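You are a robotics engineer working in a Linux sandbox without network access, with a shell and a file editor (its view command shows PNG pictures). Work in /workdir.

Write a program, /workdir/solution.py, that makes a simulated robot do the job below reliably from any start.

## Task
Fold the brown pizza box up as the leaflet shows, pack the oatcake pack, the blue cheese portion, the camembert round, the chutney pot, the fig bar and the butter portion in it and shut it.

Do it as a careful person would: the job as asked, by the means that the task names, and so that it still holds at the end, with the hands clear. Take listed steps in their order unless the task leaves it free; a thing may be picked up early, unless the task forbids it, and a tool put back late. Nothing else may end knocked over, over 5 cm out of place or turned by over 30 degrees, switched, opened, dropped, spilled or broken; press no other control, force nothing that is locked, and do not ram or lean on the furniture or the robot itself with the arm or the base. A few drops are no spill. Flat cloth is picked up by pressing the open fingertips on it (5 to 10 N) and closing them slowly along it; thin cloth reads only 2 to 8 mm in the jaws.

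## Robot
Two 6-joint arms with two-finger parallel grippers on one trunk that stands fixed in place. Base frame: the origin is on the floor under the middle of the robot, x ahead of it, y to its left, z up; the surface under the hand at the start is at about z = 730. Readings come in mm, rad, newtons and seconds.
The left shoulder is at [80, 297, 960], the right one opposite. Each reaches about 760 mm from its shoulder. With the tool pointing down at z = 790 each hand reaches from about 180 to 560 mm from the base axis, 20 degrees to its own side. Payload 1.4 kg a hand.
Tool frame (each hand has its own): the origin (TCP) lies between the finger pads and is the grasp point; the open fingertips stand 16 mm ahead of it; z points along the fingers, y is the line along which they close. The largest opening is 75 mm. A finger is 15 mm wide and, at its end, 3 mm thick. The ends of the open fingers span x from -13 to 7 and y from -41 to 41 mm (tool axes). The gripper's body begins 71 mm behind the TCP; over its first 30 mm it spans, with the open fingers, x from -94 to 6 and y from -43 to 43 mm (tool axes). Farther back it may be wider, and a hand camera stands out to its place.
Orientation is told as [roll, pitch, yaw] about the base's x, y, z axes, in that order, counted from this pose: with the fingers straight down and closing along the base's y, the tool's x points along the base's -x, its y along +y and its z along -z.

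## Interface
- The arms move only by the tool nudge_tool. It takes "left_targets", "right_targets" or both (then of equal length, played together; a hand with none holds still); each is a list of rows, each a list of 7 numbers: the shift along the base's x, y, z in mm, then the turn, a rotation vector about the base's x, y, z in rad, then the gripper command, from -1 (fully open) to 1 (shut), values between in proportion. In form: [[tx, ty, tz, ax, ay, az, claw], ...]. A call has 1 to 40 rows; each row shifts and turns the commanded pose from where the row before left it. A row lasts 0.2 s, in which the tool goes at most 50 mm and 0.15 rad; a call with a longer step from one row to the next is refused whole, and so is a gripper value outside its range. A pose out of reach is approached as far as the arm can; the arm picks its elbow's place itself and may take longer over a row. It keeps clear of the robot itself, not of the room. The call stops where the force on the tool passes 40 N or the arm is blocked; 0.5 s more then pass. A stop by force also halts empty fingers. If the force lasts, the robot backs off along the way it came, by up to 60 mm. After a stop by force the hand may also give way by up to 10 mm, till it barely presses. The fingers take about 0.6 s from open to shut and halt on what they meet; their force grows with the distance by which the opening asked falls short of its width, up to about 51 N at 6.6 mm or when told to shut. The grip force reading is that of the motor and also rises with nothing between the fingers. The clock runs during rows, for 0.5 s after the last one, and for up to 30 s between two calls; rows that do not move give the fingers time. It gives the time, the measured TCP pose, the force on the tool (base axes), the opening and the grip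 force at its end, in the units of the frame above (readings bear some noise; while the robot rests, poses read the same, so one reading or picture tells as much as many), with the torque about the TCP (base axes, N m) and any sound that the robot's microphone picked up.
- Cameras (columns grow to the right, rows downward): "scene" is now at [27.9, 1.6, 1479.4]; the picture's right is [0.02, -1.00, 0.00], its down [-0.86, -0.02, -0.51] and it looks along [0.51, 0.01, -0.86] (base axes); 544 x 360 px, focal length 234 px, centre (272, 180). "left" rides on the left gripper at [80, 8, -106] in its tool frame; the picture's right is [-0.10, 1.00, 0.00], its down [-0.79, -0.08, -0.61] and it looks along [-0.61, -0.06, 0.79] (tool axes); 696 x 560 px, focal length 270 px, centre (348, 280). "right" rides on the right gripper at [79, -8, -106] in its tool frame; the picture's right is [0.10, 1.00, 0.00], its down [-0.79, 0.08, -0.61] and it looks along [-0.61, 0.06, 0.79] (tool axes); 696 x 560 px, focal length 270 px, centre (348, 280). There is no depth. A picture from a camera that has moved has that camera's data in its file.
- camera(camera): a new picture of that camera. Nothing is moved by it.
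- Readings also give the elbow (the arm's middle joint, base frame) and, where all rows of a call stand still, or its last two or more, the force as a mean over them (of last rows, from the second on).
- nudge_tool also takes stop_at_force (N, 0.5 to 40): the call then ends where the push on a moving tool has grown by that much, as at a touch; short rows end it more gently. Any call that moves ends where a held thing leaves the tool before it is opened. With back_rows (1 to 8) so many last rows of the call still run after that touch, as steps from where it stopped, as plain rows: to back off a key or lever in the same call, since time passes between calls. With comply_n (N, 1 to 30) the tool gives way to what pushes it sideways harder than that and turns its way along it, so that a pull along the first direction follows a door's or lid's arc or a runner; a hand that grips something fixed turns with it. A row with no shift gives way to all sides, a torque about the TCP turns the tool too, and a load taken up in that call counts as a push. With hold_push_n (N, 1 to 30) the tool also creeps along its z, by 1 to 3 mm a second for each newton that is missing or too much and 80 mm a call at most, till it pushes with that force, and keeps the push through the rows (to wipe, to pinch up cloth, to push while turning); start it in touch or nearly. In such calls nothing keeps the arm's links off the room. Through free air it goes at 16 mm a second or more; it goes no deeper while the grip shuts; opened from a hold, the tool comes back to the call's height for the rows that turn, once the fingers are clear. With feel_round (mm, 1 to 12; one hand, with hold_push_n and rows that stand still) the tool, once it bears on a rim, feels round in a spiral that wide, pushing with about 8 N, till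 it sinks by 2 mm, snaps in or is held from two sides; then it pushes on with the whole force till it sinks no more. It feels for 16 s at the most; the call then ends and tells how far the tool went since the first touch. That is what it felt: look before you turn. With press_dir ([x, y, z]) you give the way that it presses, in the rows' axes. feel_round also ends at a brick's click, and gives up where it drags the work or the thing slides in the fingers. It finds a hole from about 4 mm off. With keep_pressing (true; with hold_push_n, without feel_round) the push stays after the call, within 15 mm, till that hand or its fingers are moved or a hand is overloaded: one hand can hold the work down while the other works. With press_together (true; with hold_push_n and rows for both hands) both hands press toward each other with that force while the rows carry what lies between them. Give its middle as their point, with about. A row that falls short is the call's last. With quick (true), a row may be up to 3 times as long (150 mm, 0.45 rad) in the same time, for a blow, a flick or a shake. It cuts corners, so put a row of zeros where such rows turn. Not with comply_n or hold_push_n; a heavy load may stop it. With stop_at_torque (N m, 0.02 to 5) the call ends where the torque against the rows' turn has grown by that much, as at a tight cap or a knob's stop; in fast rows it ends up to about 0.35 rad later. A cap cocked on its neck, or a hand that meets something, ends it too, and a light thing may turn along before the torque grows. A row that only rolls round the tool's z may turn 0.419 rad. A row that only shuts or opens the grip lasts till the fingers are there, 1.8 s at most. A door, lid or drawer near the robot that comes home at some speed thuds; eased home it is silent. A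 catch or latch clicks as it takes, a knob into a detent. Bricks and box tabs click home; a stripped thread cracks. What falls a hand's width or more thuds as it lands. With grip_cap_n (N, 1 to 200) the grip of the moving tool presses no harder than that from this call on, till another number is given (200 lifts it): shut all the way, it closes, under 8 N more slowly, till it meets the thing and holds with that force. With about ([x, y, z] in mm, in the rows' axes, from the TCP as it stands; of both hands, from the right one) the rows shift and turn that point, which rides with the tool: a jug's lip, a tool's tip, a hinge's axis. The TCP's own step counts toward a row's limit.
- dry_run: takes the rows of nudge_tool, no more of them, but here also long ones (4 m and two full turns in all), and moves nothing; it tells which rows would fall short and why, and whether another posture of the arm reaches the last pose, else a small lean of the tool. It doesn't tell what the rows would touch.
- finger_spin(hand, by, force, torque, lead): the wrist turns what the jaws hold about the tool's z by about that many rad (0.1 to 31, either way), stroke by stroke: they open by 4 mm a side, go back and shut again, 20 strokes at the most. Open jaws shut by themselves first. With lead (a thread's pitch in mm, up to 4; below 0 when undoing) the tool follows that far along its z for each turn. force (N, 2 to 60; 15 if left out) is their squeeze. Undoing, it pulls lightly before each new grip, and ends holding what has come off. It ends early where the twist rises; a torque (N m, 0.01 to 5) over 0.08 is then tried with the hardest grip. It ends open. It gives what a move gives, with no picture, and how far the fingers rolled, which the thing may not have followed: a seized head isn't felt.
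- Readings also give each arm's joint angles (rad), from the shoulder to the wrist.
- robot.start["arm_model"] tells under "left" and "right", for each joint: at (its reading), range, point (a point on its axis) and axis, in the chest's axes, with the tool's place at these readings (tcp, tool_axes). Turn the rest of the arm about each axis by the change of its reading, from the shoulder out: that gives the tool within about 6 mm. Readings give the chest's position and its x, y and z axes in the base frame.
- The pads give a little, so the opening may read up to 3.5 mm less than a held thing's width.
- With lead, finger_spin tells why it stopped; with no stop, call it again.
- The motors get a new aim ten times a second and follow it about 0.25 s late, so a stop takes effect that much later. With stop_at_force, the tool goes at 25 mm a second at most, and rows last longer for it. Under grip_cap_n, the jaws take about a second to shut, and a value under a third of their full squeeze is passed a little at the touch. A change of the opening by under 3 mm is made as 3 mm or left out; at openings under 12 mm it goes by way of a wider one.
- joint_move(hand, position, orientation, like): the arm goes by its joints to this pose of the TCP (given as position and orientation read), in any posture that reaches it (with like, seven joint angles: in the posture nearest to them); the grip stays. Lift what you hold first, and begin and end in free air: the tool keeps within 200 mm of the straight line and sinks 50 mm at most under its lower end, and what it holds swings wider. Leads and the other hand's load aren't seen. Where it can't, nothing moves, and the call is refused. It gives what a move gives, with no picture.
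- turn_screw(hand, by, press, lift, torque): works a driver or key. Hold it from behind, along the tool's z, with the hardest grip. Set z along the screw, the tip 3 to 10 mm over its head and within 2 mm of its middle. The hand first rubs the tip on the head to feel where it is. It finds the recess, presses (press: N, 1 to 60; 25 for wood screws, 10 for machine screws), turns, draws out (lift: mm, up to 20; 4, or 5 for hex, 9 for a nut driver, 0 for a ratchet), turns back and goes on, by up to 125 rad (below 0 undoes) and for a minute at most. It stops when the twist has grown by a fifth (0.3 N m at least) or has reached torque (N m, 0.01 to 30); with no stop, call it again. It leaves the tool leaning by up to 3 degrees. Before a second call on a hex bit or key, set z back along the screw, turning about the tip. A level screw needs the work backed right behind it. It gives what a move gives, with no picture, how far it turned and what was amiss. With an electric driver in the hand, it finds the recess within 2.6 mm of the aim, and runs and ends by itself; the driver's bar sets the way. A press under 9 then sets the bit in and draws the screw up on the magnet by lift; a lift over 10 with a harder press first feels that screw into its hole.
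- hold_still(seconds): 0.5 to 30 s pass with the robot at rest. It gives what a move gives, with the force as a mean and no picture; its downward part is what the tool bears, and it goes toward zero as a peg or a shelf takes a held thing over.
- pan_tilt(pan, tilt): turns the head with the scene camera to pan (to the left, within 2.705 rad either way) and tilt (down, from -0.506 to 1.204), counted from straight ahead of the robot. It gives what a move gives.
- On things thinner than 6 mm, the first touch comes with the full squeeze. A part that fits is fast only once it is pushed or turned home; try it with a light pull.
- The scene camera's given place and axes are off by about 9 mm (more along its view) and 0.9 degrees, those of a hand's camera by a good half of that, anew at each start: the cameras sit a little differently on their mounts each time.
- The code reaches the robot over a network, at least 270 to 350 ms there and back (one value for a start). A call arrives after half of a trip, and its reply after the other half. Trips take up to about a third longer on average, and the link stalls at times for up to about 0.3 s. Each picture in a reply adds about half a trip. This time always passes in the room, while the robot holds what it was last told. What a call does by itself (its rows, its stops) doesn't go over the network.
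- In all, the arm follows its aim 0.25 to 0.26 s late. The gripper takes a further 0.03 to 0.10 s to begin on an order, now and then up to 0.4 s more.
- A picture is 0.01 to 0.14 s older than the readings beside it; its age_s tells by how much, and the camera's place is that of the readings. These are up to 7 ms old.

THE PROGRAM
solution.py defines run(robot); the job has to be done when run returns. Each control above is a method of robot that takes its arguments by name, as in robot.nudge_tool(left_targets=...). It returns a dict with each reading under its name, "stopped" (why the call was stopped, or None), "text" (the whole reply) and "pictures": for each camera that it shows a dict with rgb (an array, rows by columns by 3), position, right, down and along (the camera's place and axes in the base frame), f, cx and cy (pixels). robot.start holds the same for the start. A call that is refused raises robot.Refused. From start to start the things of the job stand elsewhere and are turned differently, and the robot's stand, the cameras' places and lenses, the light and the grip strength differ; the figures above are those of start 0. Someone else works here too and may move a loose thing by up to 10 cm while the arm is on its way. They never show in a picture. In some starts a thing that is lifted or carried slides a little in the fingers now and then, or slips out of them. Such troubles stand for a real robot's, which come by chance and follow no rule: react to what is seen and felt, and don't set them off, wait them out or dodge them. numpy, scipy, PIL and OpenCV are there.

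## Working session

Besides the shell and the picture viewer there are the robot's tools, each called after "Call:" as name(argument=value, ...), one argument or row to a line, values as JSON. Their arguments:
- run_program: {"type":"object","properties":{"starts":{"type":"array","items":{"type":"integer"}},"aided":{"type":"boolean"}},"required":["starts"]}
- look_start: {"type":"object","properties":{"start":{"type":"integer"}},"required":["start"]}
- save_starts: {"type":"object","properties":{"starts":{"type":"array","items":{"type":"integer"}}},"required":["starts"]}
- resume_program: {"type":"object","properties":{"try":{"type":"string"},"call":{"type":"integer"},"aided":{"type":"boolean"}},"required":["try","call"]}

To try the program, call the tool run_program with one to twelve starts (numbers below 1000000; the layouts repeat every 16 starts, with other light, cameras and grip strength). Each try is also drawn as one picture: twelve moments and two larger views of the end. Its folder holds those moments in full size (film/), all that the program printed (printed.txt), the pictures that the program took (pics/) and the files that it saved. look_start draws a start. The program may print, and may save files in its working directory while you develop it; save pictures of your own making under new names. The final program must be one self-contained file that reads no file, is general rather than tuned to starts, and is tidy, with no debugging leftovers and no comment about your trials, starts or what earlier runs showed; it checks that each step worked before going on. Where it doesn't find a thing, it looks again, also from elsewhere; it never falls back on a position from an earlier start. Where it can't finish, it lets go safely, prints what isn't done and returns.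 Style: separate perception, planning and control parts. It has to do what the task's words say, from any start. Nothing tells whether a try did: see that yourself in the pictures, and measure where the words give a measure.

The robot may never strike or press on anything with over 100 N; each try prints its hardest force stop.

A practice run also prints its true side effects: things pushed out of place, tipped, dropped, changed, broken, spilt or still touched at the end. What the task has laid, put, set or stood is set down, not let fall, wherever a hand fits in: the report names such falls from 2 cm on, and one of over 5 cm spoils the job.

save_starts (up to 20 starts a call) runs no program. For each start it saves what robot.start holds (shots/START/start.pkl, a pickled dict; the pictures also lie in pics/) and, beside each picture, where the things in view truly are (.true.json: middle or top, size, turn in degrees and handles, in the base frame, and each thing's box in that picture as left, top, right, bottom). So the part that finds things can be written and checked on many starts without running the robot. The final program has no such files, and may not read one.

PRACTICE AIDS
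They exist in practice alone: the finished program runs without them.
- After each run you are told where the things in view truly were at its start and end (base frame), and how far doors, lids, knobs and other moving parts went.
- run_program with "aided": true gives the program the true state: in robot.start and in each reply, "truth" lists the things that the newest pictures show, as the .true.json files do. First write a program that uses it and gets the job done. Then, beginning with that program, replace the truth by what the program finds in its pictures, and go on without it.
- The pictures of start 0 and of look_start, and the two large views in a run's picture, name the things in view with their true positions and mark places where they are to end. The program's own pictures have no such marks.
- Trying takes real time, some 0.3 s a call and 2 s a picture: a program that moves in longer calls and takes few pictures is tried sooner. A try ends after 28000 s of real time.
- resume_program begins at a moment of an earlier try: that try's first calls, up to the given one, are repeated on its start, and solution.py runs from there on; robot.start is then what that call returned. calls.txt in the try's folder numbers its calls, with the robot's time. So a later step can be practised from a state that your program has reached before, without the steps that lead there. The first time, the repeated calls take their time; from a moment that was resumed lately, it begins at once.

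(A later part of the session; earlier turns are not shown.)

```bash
        self.belief.loosen(4, 1 + 0.15 * abs(way[2]))

    def let_go(self, hand, width=40):
        hand.go()
        hand.go(width=width)
        hand.rest(1)
        point, R = hand.aimed_tip(hand.aim.finger)
        point = np.r_[point[:2], max(TABLE + HOVER + 4, point[2] + 20)]
        hand.go(point, hand.leaned(point, R))
        self.body.play(cap=200)

    def astray(self, place, slack=(18, 30, 7)):
        return (abs(self.belief.place - place) > slack).any()

    def carry(self, place):
        """Move the box by its near side wall."""
        self.grip_near_side(20, 0)
        self.shift([self.right], place)
        self.let_go(self.right)


class Folder:
    """Folds the blank as the leaflet shows."""

    def __init__(self, bench):
        self.bench, self.body, self.belief = bench, bench.body, bench.belief
        self.left, self.right = bench.left, bench.right
        self.overfold, self.lifts = {}, 0

    def measure(self, name):
        """The angle of a crease of the lying blank, seen from inside it."""
        x, y, _ = Crease.SPOTS[name]
        spot = np.array([x, y, HOVER + 6]) - 90 * PANELS[name].out
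        self.bench.inspect(self.right, spot, 0 if name in ('inner', 'flap') else 90, [name])
        return self.belief.angle(name)

    def land(self, crease, inset, roll, push, load, width):
        """Press the inner finger on the card beside a crease, the outer one beyond the panel's edge."""
        hand, point = self.right, crease.point - inset * crease.out
        self.bench.travel(hand, point + (HOVER - 5) * UP, crease.tool(roll), width, crease.finger)
        hand.go(point + 20 * UP, speed=80)
        hand.rest(1)
        self.body.settle(hand, cap=200)
        hand.go(point + 2 * UP, speed=35)
        hand.rest(1)
        hand.go(point, force=-push * UP, load=load * crease.finger)
        self.body.play()
        self.belief.loosen(9, 2.5)

    def leave(self, crease, roll, width):
        hand = self.right
        point = hand.aimed_tip(crease.finger)[0]
        hand.go(point, crease.tool(roll), hand.width, 2, force=-6 * UP)
        hand.go(width=width, force=-6 * UP)
        hand.go(point + 5 * UP)
        hand.go(point + HOVER * UP, crease.tool(0))
        self.body.play(cap=200)

    def lift(self, crease, inset=18, top=24):
        """Pinch a flat panel's edge against the finger that pins the card, and roll it off the table."""
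        hand, force = self.right, -20 * UP - 3 * crease.out
        self.bench.expect(crease.name, 12, 0, 30)
        self.land(crease, inset, -4, 20, 0.2, min(crease.length + inset + 10, 75))
        hand.go(width=crease.length + inset - 2, squeeze=8, force=force, load=0.3 * crease.finger)
        hand.rest(2)
        self.body.play(cap=14)
        hand.go(R=crease.tool(8), width=hand.width, squeeze=25, force=force, swing=0.14)
        hand.go(R=crease.tool(top), force=force, swing=0.25)
        self.body.play()
        self.leave(crease, top - 12, 75)

    def roll_up(self, crease, angle, top=52, inset=8):
        """Hold a lifted panel between its edge and its crease, and roll it further."""
        hand, out = self.right, crease.out
        top = first(range(top, 20, -2), lambda roll: hand.reaches(crease.point, crease.tool(roll + 1), crease.finger, 45))
        width = inset + crease.length * cos(angle + 3) + 1.5 * sin(angle)
        self.bench.expect(crease.name, 28, 0, 48)
        self.land(crease, inset, -3, 19, 0.6 if angle < 15 else 1, min(width + 18, 75))
        hand.go(crease.point - (inset - 3) * out, width=width, squeeze=10, force=-19 * UP - 2 * out)
        hand.rest(3)
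        self.body.play(cap=11)
        hand.go(R=crease.tool(0.4 * top), width=hand.width, squeeze=25, force=-18 * UP - out, moment=0.25 * crease.axis, swing=0.3)
        self.body.play(cap=14)
        hand.go(R=crease.tool(top), width=hand.width, squeeze=25, force=-15 * UP, moment=0.4 * crease.axis, swing=0.25)
        self.body.play(cap=17)
        self.leave(crease, top - 22, 68)

    def bend_over(self, crease, angle, top, work, end):
        """Take a half-raised panel by its faces and, with the box at `work`, bend it so far over that it
        springs back to upright. The box is left at `end`."""
        hand, name, length = self.right, crease.name, crease.length
        roll = first(np.arange(max(-14, angle - 92), 12, 2), lambda r: all(hand.reaches(*crease.astride(r, h, 20)) for h in (10, 70)))
        gap = 90 + roll - angle
        inner, outer = -8 if angle < 60 else -18, max(length * sin(gap), 0) + 18
        low = max(outer * np.tan(rad(-roll)) + 1, 4)
        height = np.clip(length * (1 - cos(gap)) + low - 3, 10, length - 20)
        if angle > 60:
            low = height = length - 26
        point, R = crease.astride(roll, low, (inner + outer) / 2)
        self.bench.travel(hand, point + 64 * UP, R, outer - inner)
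        hand.go(point + 40 * UP, speed=70)
        hand.rest(1)
        self.body.settle(hand, cap=200)
        self.bench.expect(name, angle, 0, 100)
        self.belief.loosen(8, 2)
        hand.go(point, speed=45)
        hand.go(force=-2 * UP)
        hand.go(*crease.astride(roll, height), 3, SHUT, force=-5 * UP, moment=0.4 * crease.axis, speed=70)
        hand.rest(5)
        self.body.play()
        if not hand.holds(1.2, 12):
            return self.bench.let_go(hand, 70)
        hand.go(*crease.astride(max(roll, 4), height), force=-2 * UP, moment=0.4 * crease.axis)
        if work is not None:
            self.bench.shift([hand], work)
            crease = Crease(name, work)
        top = first(range(top, 20, -1), lambda r: hand.reaches(*crease.astride(r + 1, height)))
        for r in np.linspace(4, top, 10)[1:]:
            hand.go(*crease.astride(r, height), force=-6 * UP, moment=0.7 * crease.axis)
        self.body.wait(10)
        self.overfold[name] = deg(np.arcsin(hand.tip()[1][:, 2] @ crease.out)) if hand.holds(1.2, 12) else 0
        for r in np.linspace(top, -3, 9)[1:]:
            hand.go(*crease.astride(r, height), force=-UP * r / top * 4)
        self.bench.shift([hand], end)
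        self.bench.let_go(hand)
        self.bench.expect(name, 85, 55, 100)

    def work_on(self, name, top, work, end):
        """One pass on a flat panel, by how far it has got; True once it stands."""
        crease, angle = Crease(name, self.belief.place), self.belief.angle(name)
        if angle < 7:
            self.lift(crease)
        elif angle < 23:
            self.roll_up(crease, angle)
        else:
            self.bend_over(crease, angle, top, work, end)

    def stands(self, name):
        return self.measure(name) > 70 and self.overfold.get(name, 0) > 40

    def near_side(self):
        name, site = 'near side', self.bench.site
        if self.stands(name):
            return True
        crease = Crease(name, self.belief.place)
        miss = site.near_crease + 10 - crease.point[0]
        if self.belief.angle(name) < 50 and not -22 < miss < 12:
            return self.bench.drag(np.array([miss, -8, 0]))
        work = np.array([max(site.edge + 40, 360), site.walls[1], 0])
        self.work_on(name, 56, work, site.walls)

    def far_side(self):
        if self.stands('far side'):
            return True
        if self.bench.astray(self.bench.site.walls, (22, 45, 12)):
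            return self.bench.carry(self.bench.site.walls)
        self.work_on('far side', 58, None, self.bench.site.walls)

    def pin(self, spot, bearing):
        """Press the blank down with a left fingertip, the hand slanting out of the right one's way."""
        hand, point, out = self.left, self.bench.frame.at(*spot, CARD), turn(UP, bearing) @ self.bench.frame.X

        def tool(slant):
            return tool_axes(out * sin(slant) - UP * cos(slant), -out)

        R = tool(first(range(46, 70, 3), lambda s: all(hand.reaches(point + p, tool(s), 1, 50) for p in (8 * out, HOVER * UP))))
        self.bench.travel(hand, point + HOVER * UP, R, 50, 1)
        hand.go(point + 3 * UP, speed=90)
        hand.rest(1)
        hand.go(point, force=-14 * UP)

    def turn_ear(self, side, name):
        """Take an ear from above and turn it in about its crease, far past square."""
        hand, frame = self.right, self.bench.frame
        sx, sy = np.sign(PANELS[name].outline.mean(0)[:2])
        start = self.belief.angle(name)

        def pose(lean, angle, rise=0):
            axis = UP * cos(lean) + sx * frame.X * sin(lean)
            ear = turn(axis, sx * sy * angle) @ (sy * frame.Y)
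            return frame.at(94 * sx, 95.5 * sy, CARD / 2) + 22 * axis + 42 * ear + rise * UP, tool_axes(-axis, cross(sx * ear, axis))

        lean = first(np.arange(np.clip(90 - self.belief.angle(side), 2, 12), -12, -2),
                     lambda a: all(hand.reaches(*pose(a, *p)) for p in ((start, 50), (45, 0), (85, 50))))
        top = first(range(150, 110, -3), lambda a: hand.reaches(*pose(lean, a)))
        self.bench.travel(hand, *pose(lean, start, 50), 45)
        hand.go(*pose(lean, start), speed=80)
        hand.go(width=3, squeeze=10)
        hand.rest(3)
        self.body.play(cap=18)
        self.bench.expect(name, start, 0, 100)
        self.belief.loosen(3, 1)
        if not hand.holds(1, 10):
            return self.bench.let_go(hand, 45)
        for angle in np.arange(top, start, -7.5)[::-1]:
            hand.go(*pose(lean, angle), moment=-0.15 * sx * sy * pose(lean, 0)[1][:, 2], swing=0.7)
        hand.rest(10)
        for angle in np.arange(top, 84, -7.5)[1:]:
            hand.go(*pose(lean, angle), swing=0.7)
        hand.rest(1)
        self.body.play()
        held = hand.holds(1, 10)
        self.bench.let_go(hand, 28)
        self.bench.expect(name, *((84, 60, 100) if held else (start, 0, 100)))

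    def ears(self):
        bench, names = self.bench, ('near front ear', 'near back ear', 'far back ear', 'far front ear')
        bench.inspect(self.right, (0, -60, HOVER + 20), 90, [name for name in names if 'front' in name])
        if any('back' in name for name in bench.doubts):
            bench.inspect(self.right, (0, -30, HOVER + 20), -80, names)
        open_ears = [name for name in names if self.belief.angle(name) < 66]
        if not open_ears:
            return True
        if bench.astray(bench.site.walls):
            return bench.carry(bench.site.walls)
        for side, spot, bearing in (('near', (70, 185), -100), ('far', (-20, 185), -90)):
            if any(side in name for name in open_ears):
                bench.hover(self.right, bench.frame.at(0, -70, HOVER + 20), 90)
                self.pin(spot, bearing)
                for name in [name for name in open_ears if side in name]:
                    bench.confirm(self.right)
                    self.turn_ear(side + ' side', name)
                self.left.go()
                self.left.go(self.left.aimed_tip(1)[0] + HOVER * UP)
        bench.travel(self.left, bench.frame.at(0, 330, 130), bench.frame.front_tool(-40, 10), 0)

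    def front_edge(self):
        """Raise the end of the front strip, so that a finger gets under it."""
        angle = self.measure('inner') + self.belief.angle('rim')
        crease = Crease('inner', self.belief.place)
        if angle > 15:
            return True
        self.belief.set_angle('rim', 3, 3)
        if angle < 7:
            self.lift(crease, 14, 36)
        else:
            self.roll_up(crease, angle, 46, 7)

    def front_wall(self):
        """While the right hand holds the near side upright, roll the front strip over the ears and seat its tabs."""
        bench, hand, site = self.bench, self.left, self.bench.site
        bench.inspect(self.right, (-30, -20, HOVER + 10), 90)
        bench.grip_near_side(-45, 22)
        bench.shift([self.right], site.front)
        self.press_side()
        bench.travel(hand, bench.frame.at(-5, 225, HOVER), bench.frame.front_tool(-40, 8), 0, -1)
        bench.confirm(self.right)
        bench.confirm(hand)
        self.body.heard = ''
        bench.expect('front', 45, 0, 100)
        self.sweep(8, (217, 40, -40), (211, 6, -40), (187, 6, -40))
        self.sweep(12, (174, 50, -40, 0, -3, 0), (139, 80, -36, 0, -2, -0.5))
        if bench.astray(site.rolled, (99, 25, 99)):
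            self.right.go()
            self.body.play()
            bench.shift([self.right, hand], site.rolled)
            self.press_side()
            bench.look(self.right)
        self.sweep(14, (103, 86, -26, 0, -1.6, -2))
        lean = self.sweep(6, (77, 76, -16, 56, -0.7, -4), (64, 58, -8, 56, 0, -6), (67, 37, -2, 54, 1, -6), (78, 26, 0, 34, 3, -4))
        latched = self.seat_tabs(lean)
        bench.let_go(hand, 36)
        self.body.play()
        bench.park(hand)
        if latched:
            for name, angle in (('front', 90), ('rim', 86), ('inner', 94), ('near side', 89), ('far side', 89)):
                bench.expect(name, angle)
            self.right.go()
            bench.shift([self.right], site.near_wing)
        bench.let_go(self.right)
        return latched

    def press_side(self):
        self.right.go(force=-13 * UP, moment=0.2 * self.bench.frame.Y)

    def sweep(self, lean, *marks):
        """Lead the inner left fingertip through marks: y, z, roll, and then width and push along y and z."""
        hand, frame = self.left, self.bench.frame
        lean = first(range(lean, 50, 2), lambda a: all(hand.reaches(frame.at(-5, y, z), frame.front_tool(roll, a - 2), -1, 45)
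                                                       for y, z, roll, *_ in marks))
        for y, z, roll, *rest in marks:
            width, along, up = rest or (0, 0, 0)
            hand.go(frame.at(-5, y, z), frame.front_tool(roll, lean), width, finger=-1, force=along * frame.Y + up * UP, speed=60)
            hand.rest(2)
        self.body.play()
        return lean

    def seat_tabs(self, lean):
        """Squeeze the double wall flat at its foot, then stroke it down till both tabs have clicked."""
        hand, frame = self.left, self.bench.frame
        hand.go(frame.at(-5, 76, 7), width=40, force=2 * frame.Y - 4 * UP, speed=40)
        hand.go(frame.at(-5, 96, 6), width=8, squeeze=SHUT, finger=0, force=-frame.Y - 3 * UP, speed=40)
        hand.rest(6)
        self.body.play(cap=200)
        for x in (-5, 20, -25):
            if self.body.heard.count('click') >= 2:
                break
            hand.go(frame.at(hand.aimed_tip()[0] @ frame.X - frame.origin @ frame.X, 96, 10), width=30)
            hand.rest(1)
            hand.go(frame.at(x, 96, 36), speed=60)
            hand.go(width=9, squeeze=SHUT)
            hand.rest(8)
            hand.go(frame.at(x, 96, 24), force=-14 * UP, speed=40)
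            hand.rest(4)
            self.body.play(cap=5)
        return 'click' in self.body.heard

    def flap(self):
        site = self.bench.site
        if self.stands('flap'):
            return True
        if self.bench.astray(site.near_wing, (35, 60, 15)):
            return self.bench.carry(site.near_wing)
        self.work_on('flap', 52, None, site.near_wing)

    def near_wing(self):
        name, site = 'near wing', self.bench.site
        if self.stands(name):
            return True
        crease = Crease(name, self.belief.place)
        if not -12 < crease.point[0] - site.near_crease - 10 < 22:
            return self.bench.carry(site.near_wing)
        self.work_on(name, 58, crease.place_for(258, -10 if site.edge > 300 else 0), site.far_wing)

    def far_wing(self):
        site = self.bench.site
        if self.stands('far wing'):
            return True
        if self.bench.astray(site.far_wing, (22, 60, 12)):
            return self.bench.carry(site.far_wing)
        self.work_on('far wing', 58, None, site.packing)

    def hold_front(self):
        """Clamp the front wall with the left hand and press it on the table."""
        hand, bench = self.left, self.bench
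        for arrived in (False, True):
            frame = bench.frame
            point = frame.at(-5, 95, 26)
            lean = first(range(6, 45, 2), lambda a: all(hand.reaches(point + z * UP, frame.front_tool(-2, a - 2)) for z in (0, 55)))
            bench.travel(hand, point + 52 * UP, frame.front_tool(-2, lean), 45)
            if not arrived:
                bench.confirm(hand)
        hand.go(point, speed=80)
        hand.go(width=9, squeeze=SHUT)
        hand.rest(3)
        hand.go(force=-10 * UP)
        self.body.play(cap=200)
        if not hand.holds(5, 16):
            raise Interrupted('missed the front wall')

    def back_wall(self):
        """Swing the lid up by its near wing, which folds the back wall; it then stands half open."""
        bench, hand = self.bench, self.right
        if 'back' in bench.doubts:
            bench.inspect(hand, (-150, -120, 150), 0, ['back'])
            if self.belief.angle('back') > 25:
                return True
        bench.inspect(hand, (0, -200, HOVER + 10), 90)
        if bench.astray(bench.site.packing, (25, 30, 9)):
            return bench.carry(bench.site.packing)
        self.hold_front()
        frame, start = bench.frame, self.belief.angle('back')

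        def pose(angle):
            roll = 10 - 0.3 * angle
            return frame.on_lid(0.9 * angle, 0.1 * angle, -92, 152, 20), tool_axes(frame.Y * sin(roll) - UP * cos(roll), -frame.X)

        point, R = pose(start)
        bench.travel(hand, point + 55 * UP, R, 40)
        hand.go(point, speed=70)
        hand.go(width=3, squeeze=20)
        hand.rest(4)
        self.body.play(cap=16)
        if not hand.holds(1, 10):
            raise Interrupted('missed the wing')
        bench.expect('back', 45, 0, 80)
        self.belief.set_angle('lid', 3, 4)
        for angle in np.linspace(start, 100, 16)[1:]:
            hand.go(*pose(angle))
        self.body.wait(4)
        for angle in np.linspace(100, 45, 9)[1:]:
            hand.go(*pose(angle))
        hand.go(width=26)
        hand.rest(2)
        hand.go(hand.aimed_tip()[0] + 60 * (frame.Y * cos(45) + UP * sin(45)))
        self.body.play(cap=200)
        bench.let_go(self.left)
        self.belief.loosen(5, 1.5)

    def shut(self):
        """Push the lid over from behind; the left hand holds the box, then guides the flap in."""
        bench, hand = self.bench, self.right
        self.hold_front()
        frame, x = bench.frame, -10
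        end = frame.local(frame.on_lid(self.belief.angle('back'), self.belief.angle('lid'), x, 188, 0))
        bench.travel(hand, frame.at(x - 10, min(end[1] - 45, -300), 110), frame.front_tool(62, 20), 0)
        bench.expect('back', 55, 0, 95)
        hand.go(frame.at(x, -200, 108))
        hand.go(frame.at(x, -120, 98), frame.front_tool(58, 20), force=3 * frame.Y - UP)
        self.left.rest(6)
        self.left.go(force=-10 * UP - 2 * frame.Y, moment=0.3 * frame.X)
        self.body.play()

        def press(angle, along, roll, forward, down):
            hand.go(frame.on_lid(90, angle, x, along, -4), frame.front_tool(roll, 20), force=forward * frame.Y - down * UP, speed=40)
            hand.rest(3)

        press(20, 48, 52, 4.5, 3)
        press(38, 48, 45, 3, 6)
        self.body.play()
        guide = frame.front_tool(-32, first(range(10, 45, 2), lambda a: self.left.reaches(frame.at(0, 84, 56), frame.front_tool(-32, a - 2))))
        self.left.go()
        self.left.go(width=28)
        self.left.rest(1)
        self.left.go(frame.at(-5, 104, 64), frame.front_tool(-20, 0) @ frame.front_tool(-32, 0).T @ guide)
        self.left.go(frame.at(0, 100, 64), guide, 0)
        self.left.go(frame.at(0, 84, 56), speed=40)
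        self.left.rest(2)
        self.body.settle(self.left)
        press(52, 48, 38, 3, 8)
        press(64, 50, 32, 2.5, 9)
        self.body.play()
        bench.expect('back', 88)
        for push in (2, 5, 8):
            press(78, 53, 26, 2 + 0.5 * push, 11)
            self.left.go(force=-push * frame.Y)
            bench.expect('lid', 78, 35, 95)
            bench.look(self.left, ['lid'])
            if self.belief.angle('lid') > 79.5:
                break
        self.left.go(frame.at(0, 104, 66))
        self.left.go(frame.at(0, 170, 100))
        self.body.play()
        press(84, 54, 22, 0, 14)
        press(90, 54, 20, 0, 16)
        self.body.wait(5)
        hand.go()
        hand.go(hand.aimed_tip()[0] + 80 * UP, frame.front_tool(10, 20), speed=70)
        bench.expect('lid', 90, 20, 95)
        self.belief.loosen(5, 1.5)
        bench.inspect(self.left, (-30, 150, 90), -70, ['lid'])
        return self.belief.angle('lid') > 85
E
cat > src/f_pack.py <<'E'


def finger_outline(width):
    """Points on the outside of the fingers, the gripper's body and its camera, in the tool frame."""
    zs = np.linspace(-65, 16, 12)
    lows, thicks = (np.interp(zs, [-65, -45, -15, 0, 16], v) for v in ([-94, -55, -30, -18, -6], [30, 20, 8, 5, 3]))
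    points = [(x, s * (width / 2 + y), z) for z, low, thick in zip(zs, lows, thicks) for x, y in ((low, 2), (7, thick)) for s in (-1, 1)]
    return np.array(points + [(x, y, z) for x, z in ((-94, -71), (10, -71), (106, -104)) for y in (-50, 0, 50)])


class Grasp:
    """A way to take a food: the hand, whether the jaws span its length, and how far the fingers slant."""

    def __init__(self, food, hand, lengthwise, pitch):
        self.food, self.hand, self.lengthwise, self.pitch = food, hand, lengthwise, pitch
        self.span = food.length if lengthwise else food.width

    def poses(self, place, floor):
        """Fingertip poses that hold the food at a place, each with its cost."""
        hand, centre = self.hand, np.r_[place[:2], floor + self.food.height / 2]
        bearing = hand.bearing(centre)
        headings = bearing + np.array([0, -30, 30, -60, 60]) if self.food.round else place[2] + 90 * self.lengthwise + np.array([0, 180])
        for heading in headings:
            for lean in (0, 5, 10, 15):
                R = turn(turn(UP, bearing) @ EY, -lean) @ turn(UP, heading) @ turn(EY, -self.pitch) @ DOWN_POSE
                low = 1 + 7 * abs(R[2, 0]) + self.span / 2 * abs(R[2, 1])
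                tip = centre + 3 * R[:, 0] + R[:, 2] * (floor + low - centre[2] - 3 * R[2, 0]) / R[2, 2]
                if hand.reaches(tip, R) and hand.reaches(np.r_[tip[:2], TABLE + HOVER], R):
                    yield lean ** 2 / 20 + abs((heading - bearing + 180) % 360 - 180) / 90, tip, R
                    break

    def pick(self):
        return min(self.poses(self.food.place, self.food.floor), key=lambda p: p[0], default=(np.inf,))

    def put(self, frame, slot):
        options = []
        for cost, tip, R in self.poses(np.r_[frame.at(*slot, 0)[:2], frame.place[2] + 90], TABLE + CARD):
            x, y, z = frame.local(tip + (finger_outline(self.span + 9) - tip_offset(0, 0)) @ R.T).T
            inside = np.minimum(92.5 - abs(x), np.minimum(89 - y, y + 94))
            room = min(inside[(z < 54) & (inside > -25)].min(), ((z + 1.4 * (y + 99)) / 1.7)[y < -99].min(initial=99))
            options.append((cost + max(5 - room, 0) ** 2 / 12, tip, R))
        return min(options, key=lambda p: p[0], default=(np.inf,))


class Packer:
    """Moves the foods from the tray into the box."""

    SLOTS = [(51, -39), (0, -39), (51, 33), (-51, -39), (0, 33), (-51, 33)]

    def __init__(self, bench):
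        self.bench, self.body = bench, bench.body
        self.packed = []

    def grasps(self, food):
        for hand in self.body.hands:
            for lengthwise in (True,) if food.round else (True, False):
                for pitch in (5, 15, 25, 33, 41, 50):
                    grasp = Grasp(food, hand, lengthwise, pitch)
                    cost = grasp.pick()[0] + abs(pitch - 15) / 15 + (not lengthwise) + 2 * (hand is self.bench.right)
                    if cost < np.inf:
                        yield cost, grasp

    def plan(self, loose):
        """Share the free slots out among the loose foods; gives (grasp, slot) pairs, the farthest slot first."""
        frame = self.bench.frame
        taken = np.array([frame.local(np.r_[food.place[:2], TABLE])[:2] for food in self.packed] + [(999, 999)])
        free = sorted(self.SLOTS, key=lambda slot: -norm((taken - slot) / (51, 72), axis=1).min())[:len(loose)]
        table = []
        for food in loose:
            grasps = sorted(self.grasps(food), key=lambda g: g[0])
            table.append([])
            for slot in free:
                best = (1e3, None)
                for cost, grasp in grasps:
                    if cost < best[0]:
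                        best = min(best, (cost + grasp.put(frame, slot)[0], grasp), key=lambda g: g[0])
                table[-1].append(best)
        pairs = zip(*linear_sum_assignment([[cost for cost, _ in row] for row in table]))
        return sorted([(table[i][k][1], free[k]) for i, k in pairs if table[i][k][1]], key=lambda p: self.SLOTS.index(p[1]))

    def sight(self, hand, food, reach):
        """Measure a food's place anew from where the hand is."""
        return not self.bench.seek_foods(self.bench.food_shot(hand), [food], spots_around(food.place, reach, 4), 0.44)

    def take(self, grasp):
        bench, hand, food = self.bench, grasp.hand, grasp.food
        bench.park(self.body.other(hand))
        self.body.play()
        for _ in range(3):
            before, pose = food.place.copy(), grasp.pick()[1:]
            if not pose:
                raise Interrupted('out of reach')
            bench.travel(hand, np.r_[pose[0][:2], TABLE + HOVER], pose[1], 75)
            if not self.sight(hand, food, 16):
                food.place = None
                raise Interrupted('food not where expected')
            if norm(food.place[:2] - before[:2]) < 12:
                break
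        pose = grasp.pick()[1:]
        if not pose:
            raise Interrupted('out of reach')
        tip, R = pose
        hand.go(tip + 28 * UP, R, min(grasp.span + 19, 75), speed=90)
        hand.rest(1)
        self.body.settle(hand, cap=200)
        hand.go(tip, speed=40)
        hand.go(force=-1.5 * UP)
        hand.rest(1)
        hand.go(width=grasp.span, squeeze=SHUT)
        hand.rest(9)
        self.body.play(cap=5)
        if not hand.holds(grasp.span - 6, grasp.span + 6):
            raise Interrupted('missed the food')
        hand.aim.width = hand.width

    def stow(self, grasp, slot):
        bench, hand, food = self.bench, grasp.hand, grasp.food
        for last in (False, False, True):
            try:
                _, tip, R = grasp.put(bench.frame, slot)
                bench.travel(hand, np.r_[tip[:2], TABLE + HOVER], R)
                bench.look(hand)
                tip, R = grasp.put(bench.frame, slot)[1:] or (tip, R)
                hand.go(tip + 30 * UP, R, speed=70)
                hand.rest(1)
                self.body.settle(hand)
                hand.go(tip, speed=35)
                hand.go(force=-2 * UP)
                hand.rest(2)
                self.body.play()
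                break
            except Interrupted:
                hand.cancel()
                if last or not hand.holds(grasp.span - 6, grasp.span + 6):
                    raise
        bench.let_go(hand, hand.width + 10)
        food.place, food.floor = np.r_[bench.frame.at(*slot, 0)[:2], bench.frame.place[2] + 90], TABLE + CARD
        self.packed.append(food)

    def take_stock(self):
        """See from above which foods lie in the box."""
        bench, missing = self.bench, self.bench.foods
        bench.park(bench.right)
        for spot, heading in (((-20, 30, 130), -45), ((10, 60, 110), -90), ((-20, 0, 110), -10)):
            if missing is bench.foods or any(food in self.packed for food in missing):
                shot = bench.inspect(bench.left, spot, heading)
                spots = [bench.frame.at(*spot, 0)[:2] for spot in spots_around((0, 0), 76, 4)]
                for food in missing:
                    food.floor = TABLE + CARD
                missing = bench.seek_foods(shot, missing, np.array(spots), 0.48)
        self.packed = [food for food in bench.foods if food not in missing]
        return missing

    def pack(self):
        loose = self.take_stock()
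        if not loose:
            return True
        lost = self.bench.scout(loose)
        for grasp, slot in self.plan([food for food in loose if food not in lost]):
            self.take(grasp)
            self.stow(grasp, slot)


def run(robot):
    bench = Bench(robot)
    folder, packer = Folder(bench), Packer(bench)
    steps = [('find the things', bench.survey, 3), ('fold the near side up', folder.near_side, 16),
             ('fold the far side up', folder.far_side, 14), ('turn the ears in', folder.ears, 6),
             ('lift the front strip', folder.front_edge, 8), ('roll the front wall', folder.front_wall, 4),
             ('fold the flap', folder.flap, 12), ('fold the near wing', folder.near_wing, 14),
             ('fold the far wing', folder.far_wing, 14), ('raise the back wall', folder.back_wall, 5),
             ('pack the foods', packer.pack, 10), ('shut the lid', folder.shut, 3)]
    work(bench, steps)


def work(bench, steps):
    for index, (_, step, tries) in enumerate(steps):
        try:
            bench.persist(step, tries)
        except Unfinished:
            print('Not done:', '; '.join(name for name, *_ in steps[index:]))
            break
    else:
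        print('The box is folded, packed and shut.')
    for _ in range(2):
        try:
            bench.free_hands()
            for hand in bench.body.hands:
                bench.park(hand)
                bench.body.play()
            break
        except Interrupted:
            continue
E
python3 - <<'E'
s=open('/workdir/src/a_geom.py').read()
s=s.replace("from scipy.spatial.transform","from scipy.optimize import linear_sum_assignment\nfrom scipy.spatial.transform")
open('/workdir/src/a_geom.py','w').write(s)
s=open('/workdir/src/b_see.py').read()
old=s[s.index("    def find(self"):s.index("    def scan(")]
new='''    def find(self, shot, xs, ys, yaws, doubtful=()):
        """Search a wide area for the box; tells whether it was found."""
        shot.mask_robot(*self.camera(shot)[:2])
        results, mean, cov, ignore = [], self.mean, self.cov, riders(doubtful)
        for place in self.rough_places(shot, xs, ys, yaws, ignore):
            self.mean, self.cov = mean.copy(), cov.copy()
            self.reset(self.PLACE, place, (25, 25, 5))
            results.append(self.settle(shot, self.mean, 0.6, 400, ignore))
        self.mean, self.cov = mean, cov
        return self.accept(*max(results, key=lambda r: r[0]))

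'''
s=s.replace(old,new)
old=s[s.index("    def track(self"):]
new='''    def track(self, shot, unknown=None, doubtful=()):
        """Update from a picture; tells whether the box was recognised.

        `unknown` maps panels to the range in which their angle is sought; `doubtful` ones are left out."""
        shot.mask_robot(*self.camera(shot)[:2])
        ignore, cov = riders([*(unknown or {}), *doubtful]), self.cov.copy()
        fit = self.settle(shot, self.mean, ignore=ignore)
        if fit[3] < 0.72:
            self.loosen(20, 5)
            wider = self.settle(shot, self.mean, 1.0, 600, ignore)
            if wider[0] > fit[0] + 8:
                fit = wider
            else:
                self.cov = cov
        if unknown and fit[3] > 0.45:
            mean = fit[1]
            for name, (low, high) in unknown.items():
                angle, _ = self.scan(shot, mean, name, np.arange(low, high + 1, 2.5))
                self.set_angle(name, angle, 4)
                mean[self.ANGLES.start + NAMES.index(name)] = angle
            fit = self.settle(shot, mean, 0.1, 20, riders(doubtful))
        return self.accept(*fit)
'''
s=s.replace(old,new)
s=s.replace('''    def accept(self, mean, cov):
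        self.mean, self.cov = mean, cov
''','''    def accept(self, score, mean, cov, found):
        if found < 0.55 or score < 8:
            return False
        self.mean, self.cov = mean, cov
''').replace('''[0.1] * 3 + [0] * 6) ** 2
''','''[0.1] * 3 + [0] * 6) ** 2
        return True
''').replace("def rough_places(self, shot, xs, ys, yaws, count):","def rough_places(self, shot, xs, ys, yaws, ignore, count=4):").replace("(xs.mean(), ys.mean(), yaw), self.angles)","(xs.mean(), ys.mean(), yaw), self.angles, ignore)")
open('/workdir/src/b_see.py','w').write(s)
s=open('/workdir/src/a_geom.py').read()
s=s.replace('''RIDES = np''','''def riders(panels):
    return [name for name in NAMES if any(rides_on(name, other) for other in panels)]


RIDES = np''')
open('/workdir/src/a_geom.py','w').write(s)
E
cat t5.py | head -30; cat kin.py | head -20
```

```text
from t1 import *
TN={'right side':'near side','left side':'far side','right front ear':'near front ear','left front ear':'far front ear','right back ear':'near back ear','left back ear':'far back ear','front wall':'front','wall top':'rim','inner wall':'inner','back wall':'back','lid':'lid','lid flap':'flap','right lid wing':'near wing','left lid wing':'far wing'}
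if __name__=='__main__':
    B=Belief(ARMS); rng=np.random.default_rng(1); A={n:0. for n in NAMES}; box=np.array([419,-136,1.5]); ims=[]
    seq=[('037',[13,20,28,36,43,50]),('041',[58,65,70,77,82,92,99]),('047',[152,161,163,170,178,186,195,203,210,218,226,234,243,252,261,269,277]),('048',[278]),('049',[290,298,307,309]),('050',[340,341,343,344])]
    for r,ns in seq:
        for P in pickle.load(open(f'runs/{r}_start3/log.pkl','rb')):
            old=dict(A)
            if r=='047' and P['n']==150: A.update({'front':90,'rim':85,'inner':95,'near side':89,'far side':90})
            for t in P['truth']:
                n=t['name'].replace('brown pizza box ','')
                if n in TN: A[TN[n]]=t['now']
            if not np.isnan(tbox(P)[0]): box=tbox(P)
            if P['n'] not in ns: continue
            s=shot(P,B); B.reset(B.PLACE,box+rng.normal(size=3)*[8,8,2.5],(10,10,3)); unk={}
            for n in NAMES[1:]:
                if abs(A[n]-B.angle(n))>7 and len(unk)<1 and n not in('front','rim','inner','back','lid') : unk[n]=(0,100)
                else: B.set_angle(n,A[n]+rng.normal()*1.5*(A[n]>3),2.5 if A[n]>3 else .3)
            t=time.time(); f=B.track(s,unk); print(r,P['n'],P['cam'][0],f'{f:.2f} {B.score:.0f} {time.time()-t:.1f}s',B.place-box,{n:(round(A[n]),round(B.angle(n)-A[n])) for n in NAMES if n in unk or abs(B.angle(n)-A[n])>4})
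            ims.append(draw(s,B))
    mont([ims[i] for i in(2,5,6,10,12,14,17,28,31,33,35,37)],'v/m.png',4,.7)
import numpy as np, pickle
from scipy.spatial.transform import Rotation as Rot
R0=np.diag([-1.,1.,-1.])
def ori(rpy): return Rot.from_euler('xyz',rpy).as_matrix()@R0
def rpy(R): return Rot.from_matrix(R@R0).as_euler('xyz')
def rod(a,t):
    K=np.array([[0,-a[2],a[1]],[a[2],0,-a[0]],[-a[1],a[0],0]])
    return np.eye(3)+np.sin(t)*K+(1-np.cos(t))*K@K
IDX=[0,1,3,4,5,6]
class Arm:
    def __init__(s,st,h):
        m=st['arm_model'][h]; c=np.array(st['chest position'])
        s.at=np.array(m['at'])[IDX]; s.rng=np.array(m['range'])[IDX]
        s.pt=np.array(m['point'])[IDX]+c; s.ax=np.array(m['axis'])[IDX]; s.ax/=np.linalg.norm(s.ax,axis=1)[:,None]
        s.tcp=np.array(m['tcp'])+c; s.R=Rot.from_matrix(np.array(m['tool_axes']).T).as_matrix()
    def chain(s,q):
        R=np.eye(3);t=np.zeros(3);P=[];A=[]
        for i in range(6):
            P.append(R@s.pt[i]+t);A.append(R@s.ax[i])
            Ri=rod(s.ax[i],q[i]-s.at[i]); t=t+R@(s.pt[i]-Ri@s.pt[i]); R=R@Ri
```

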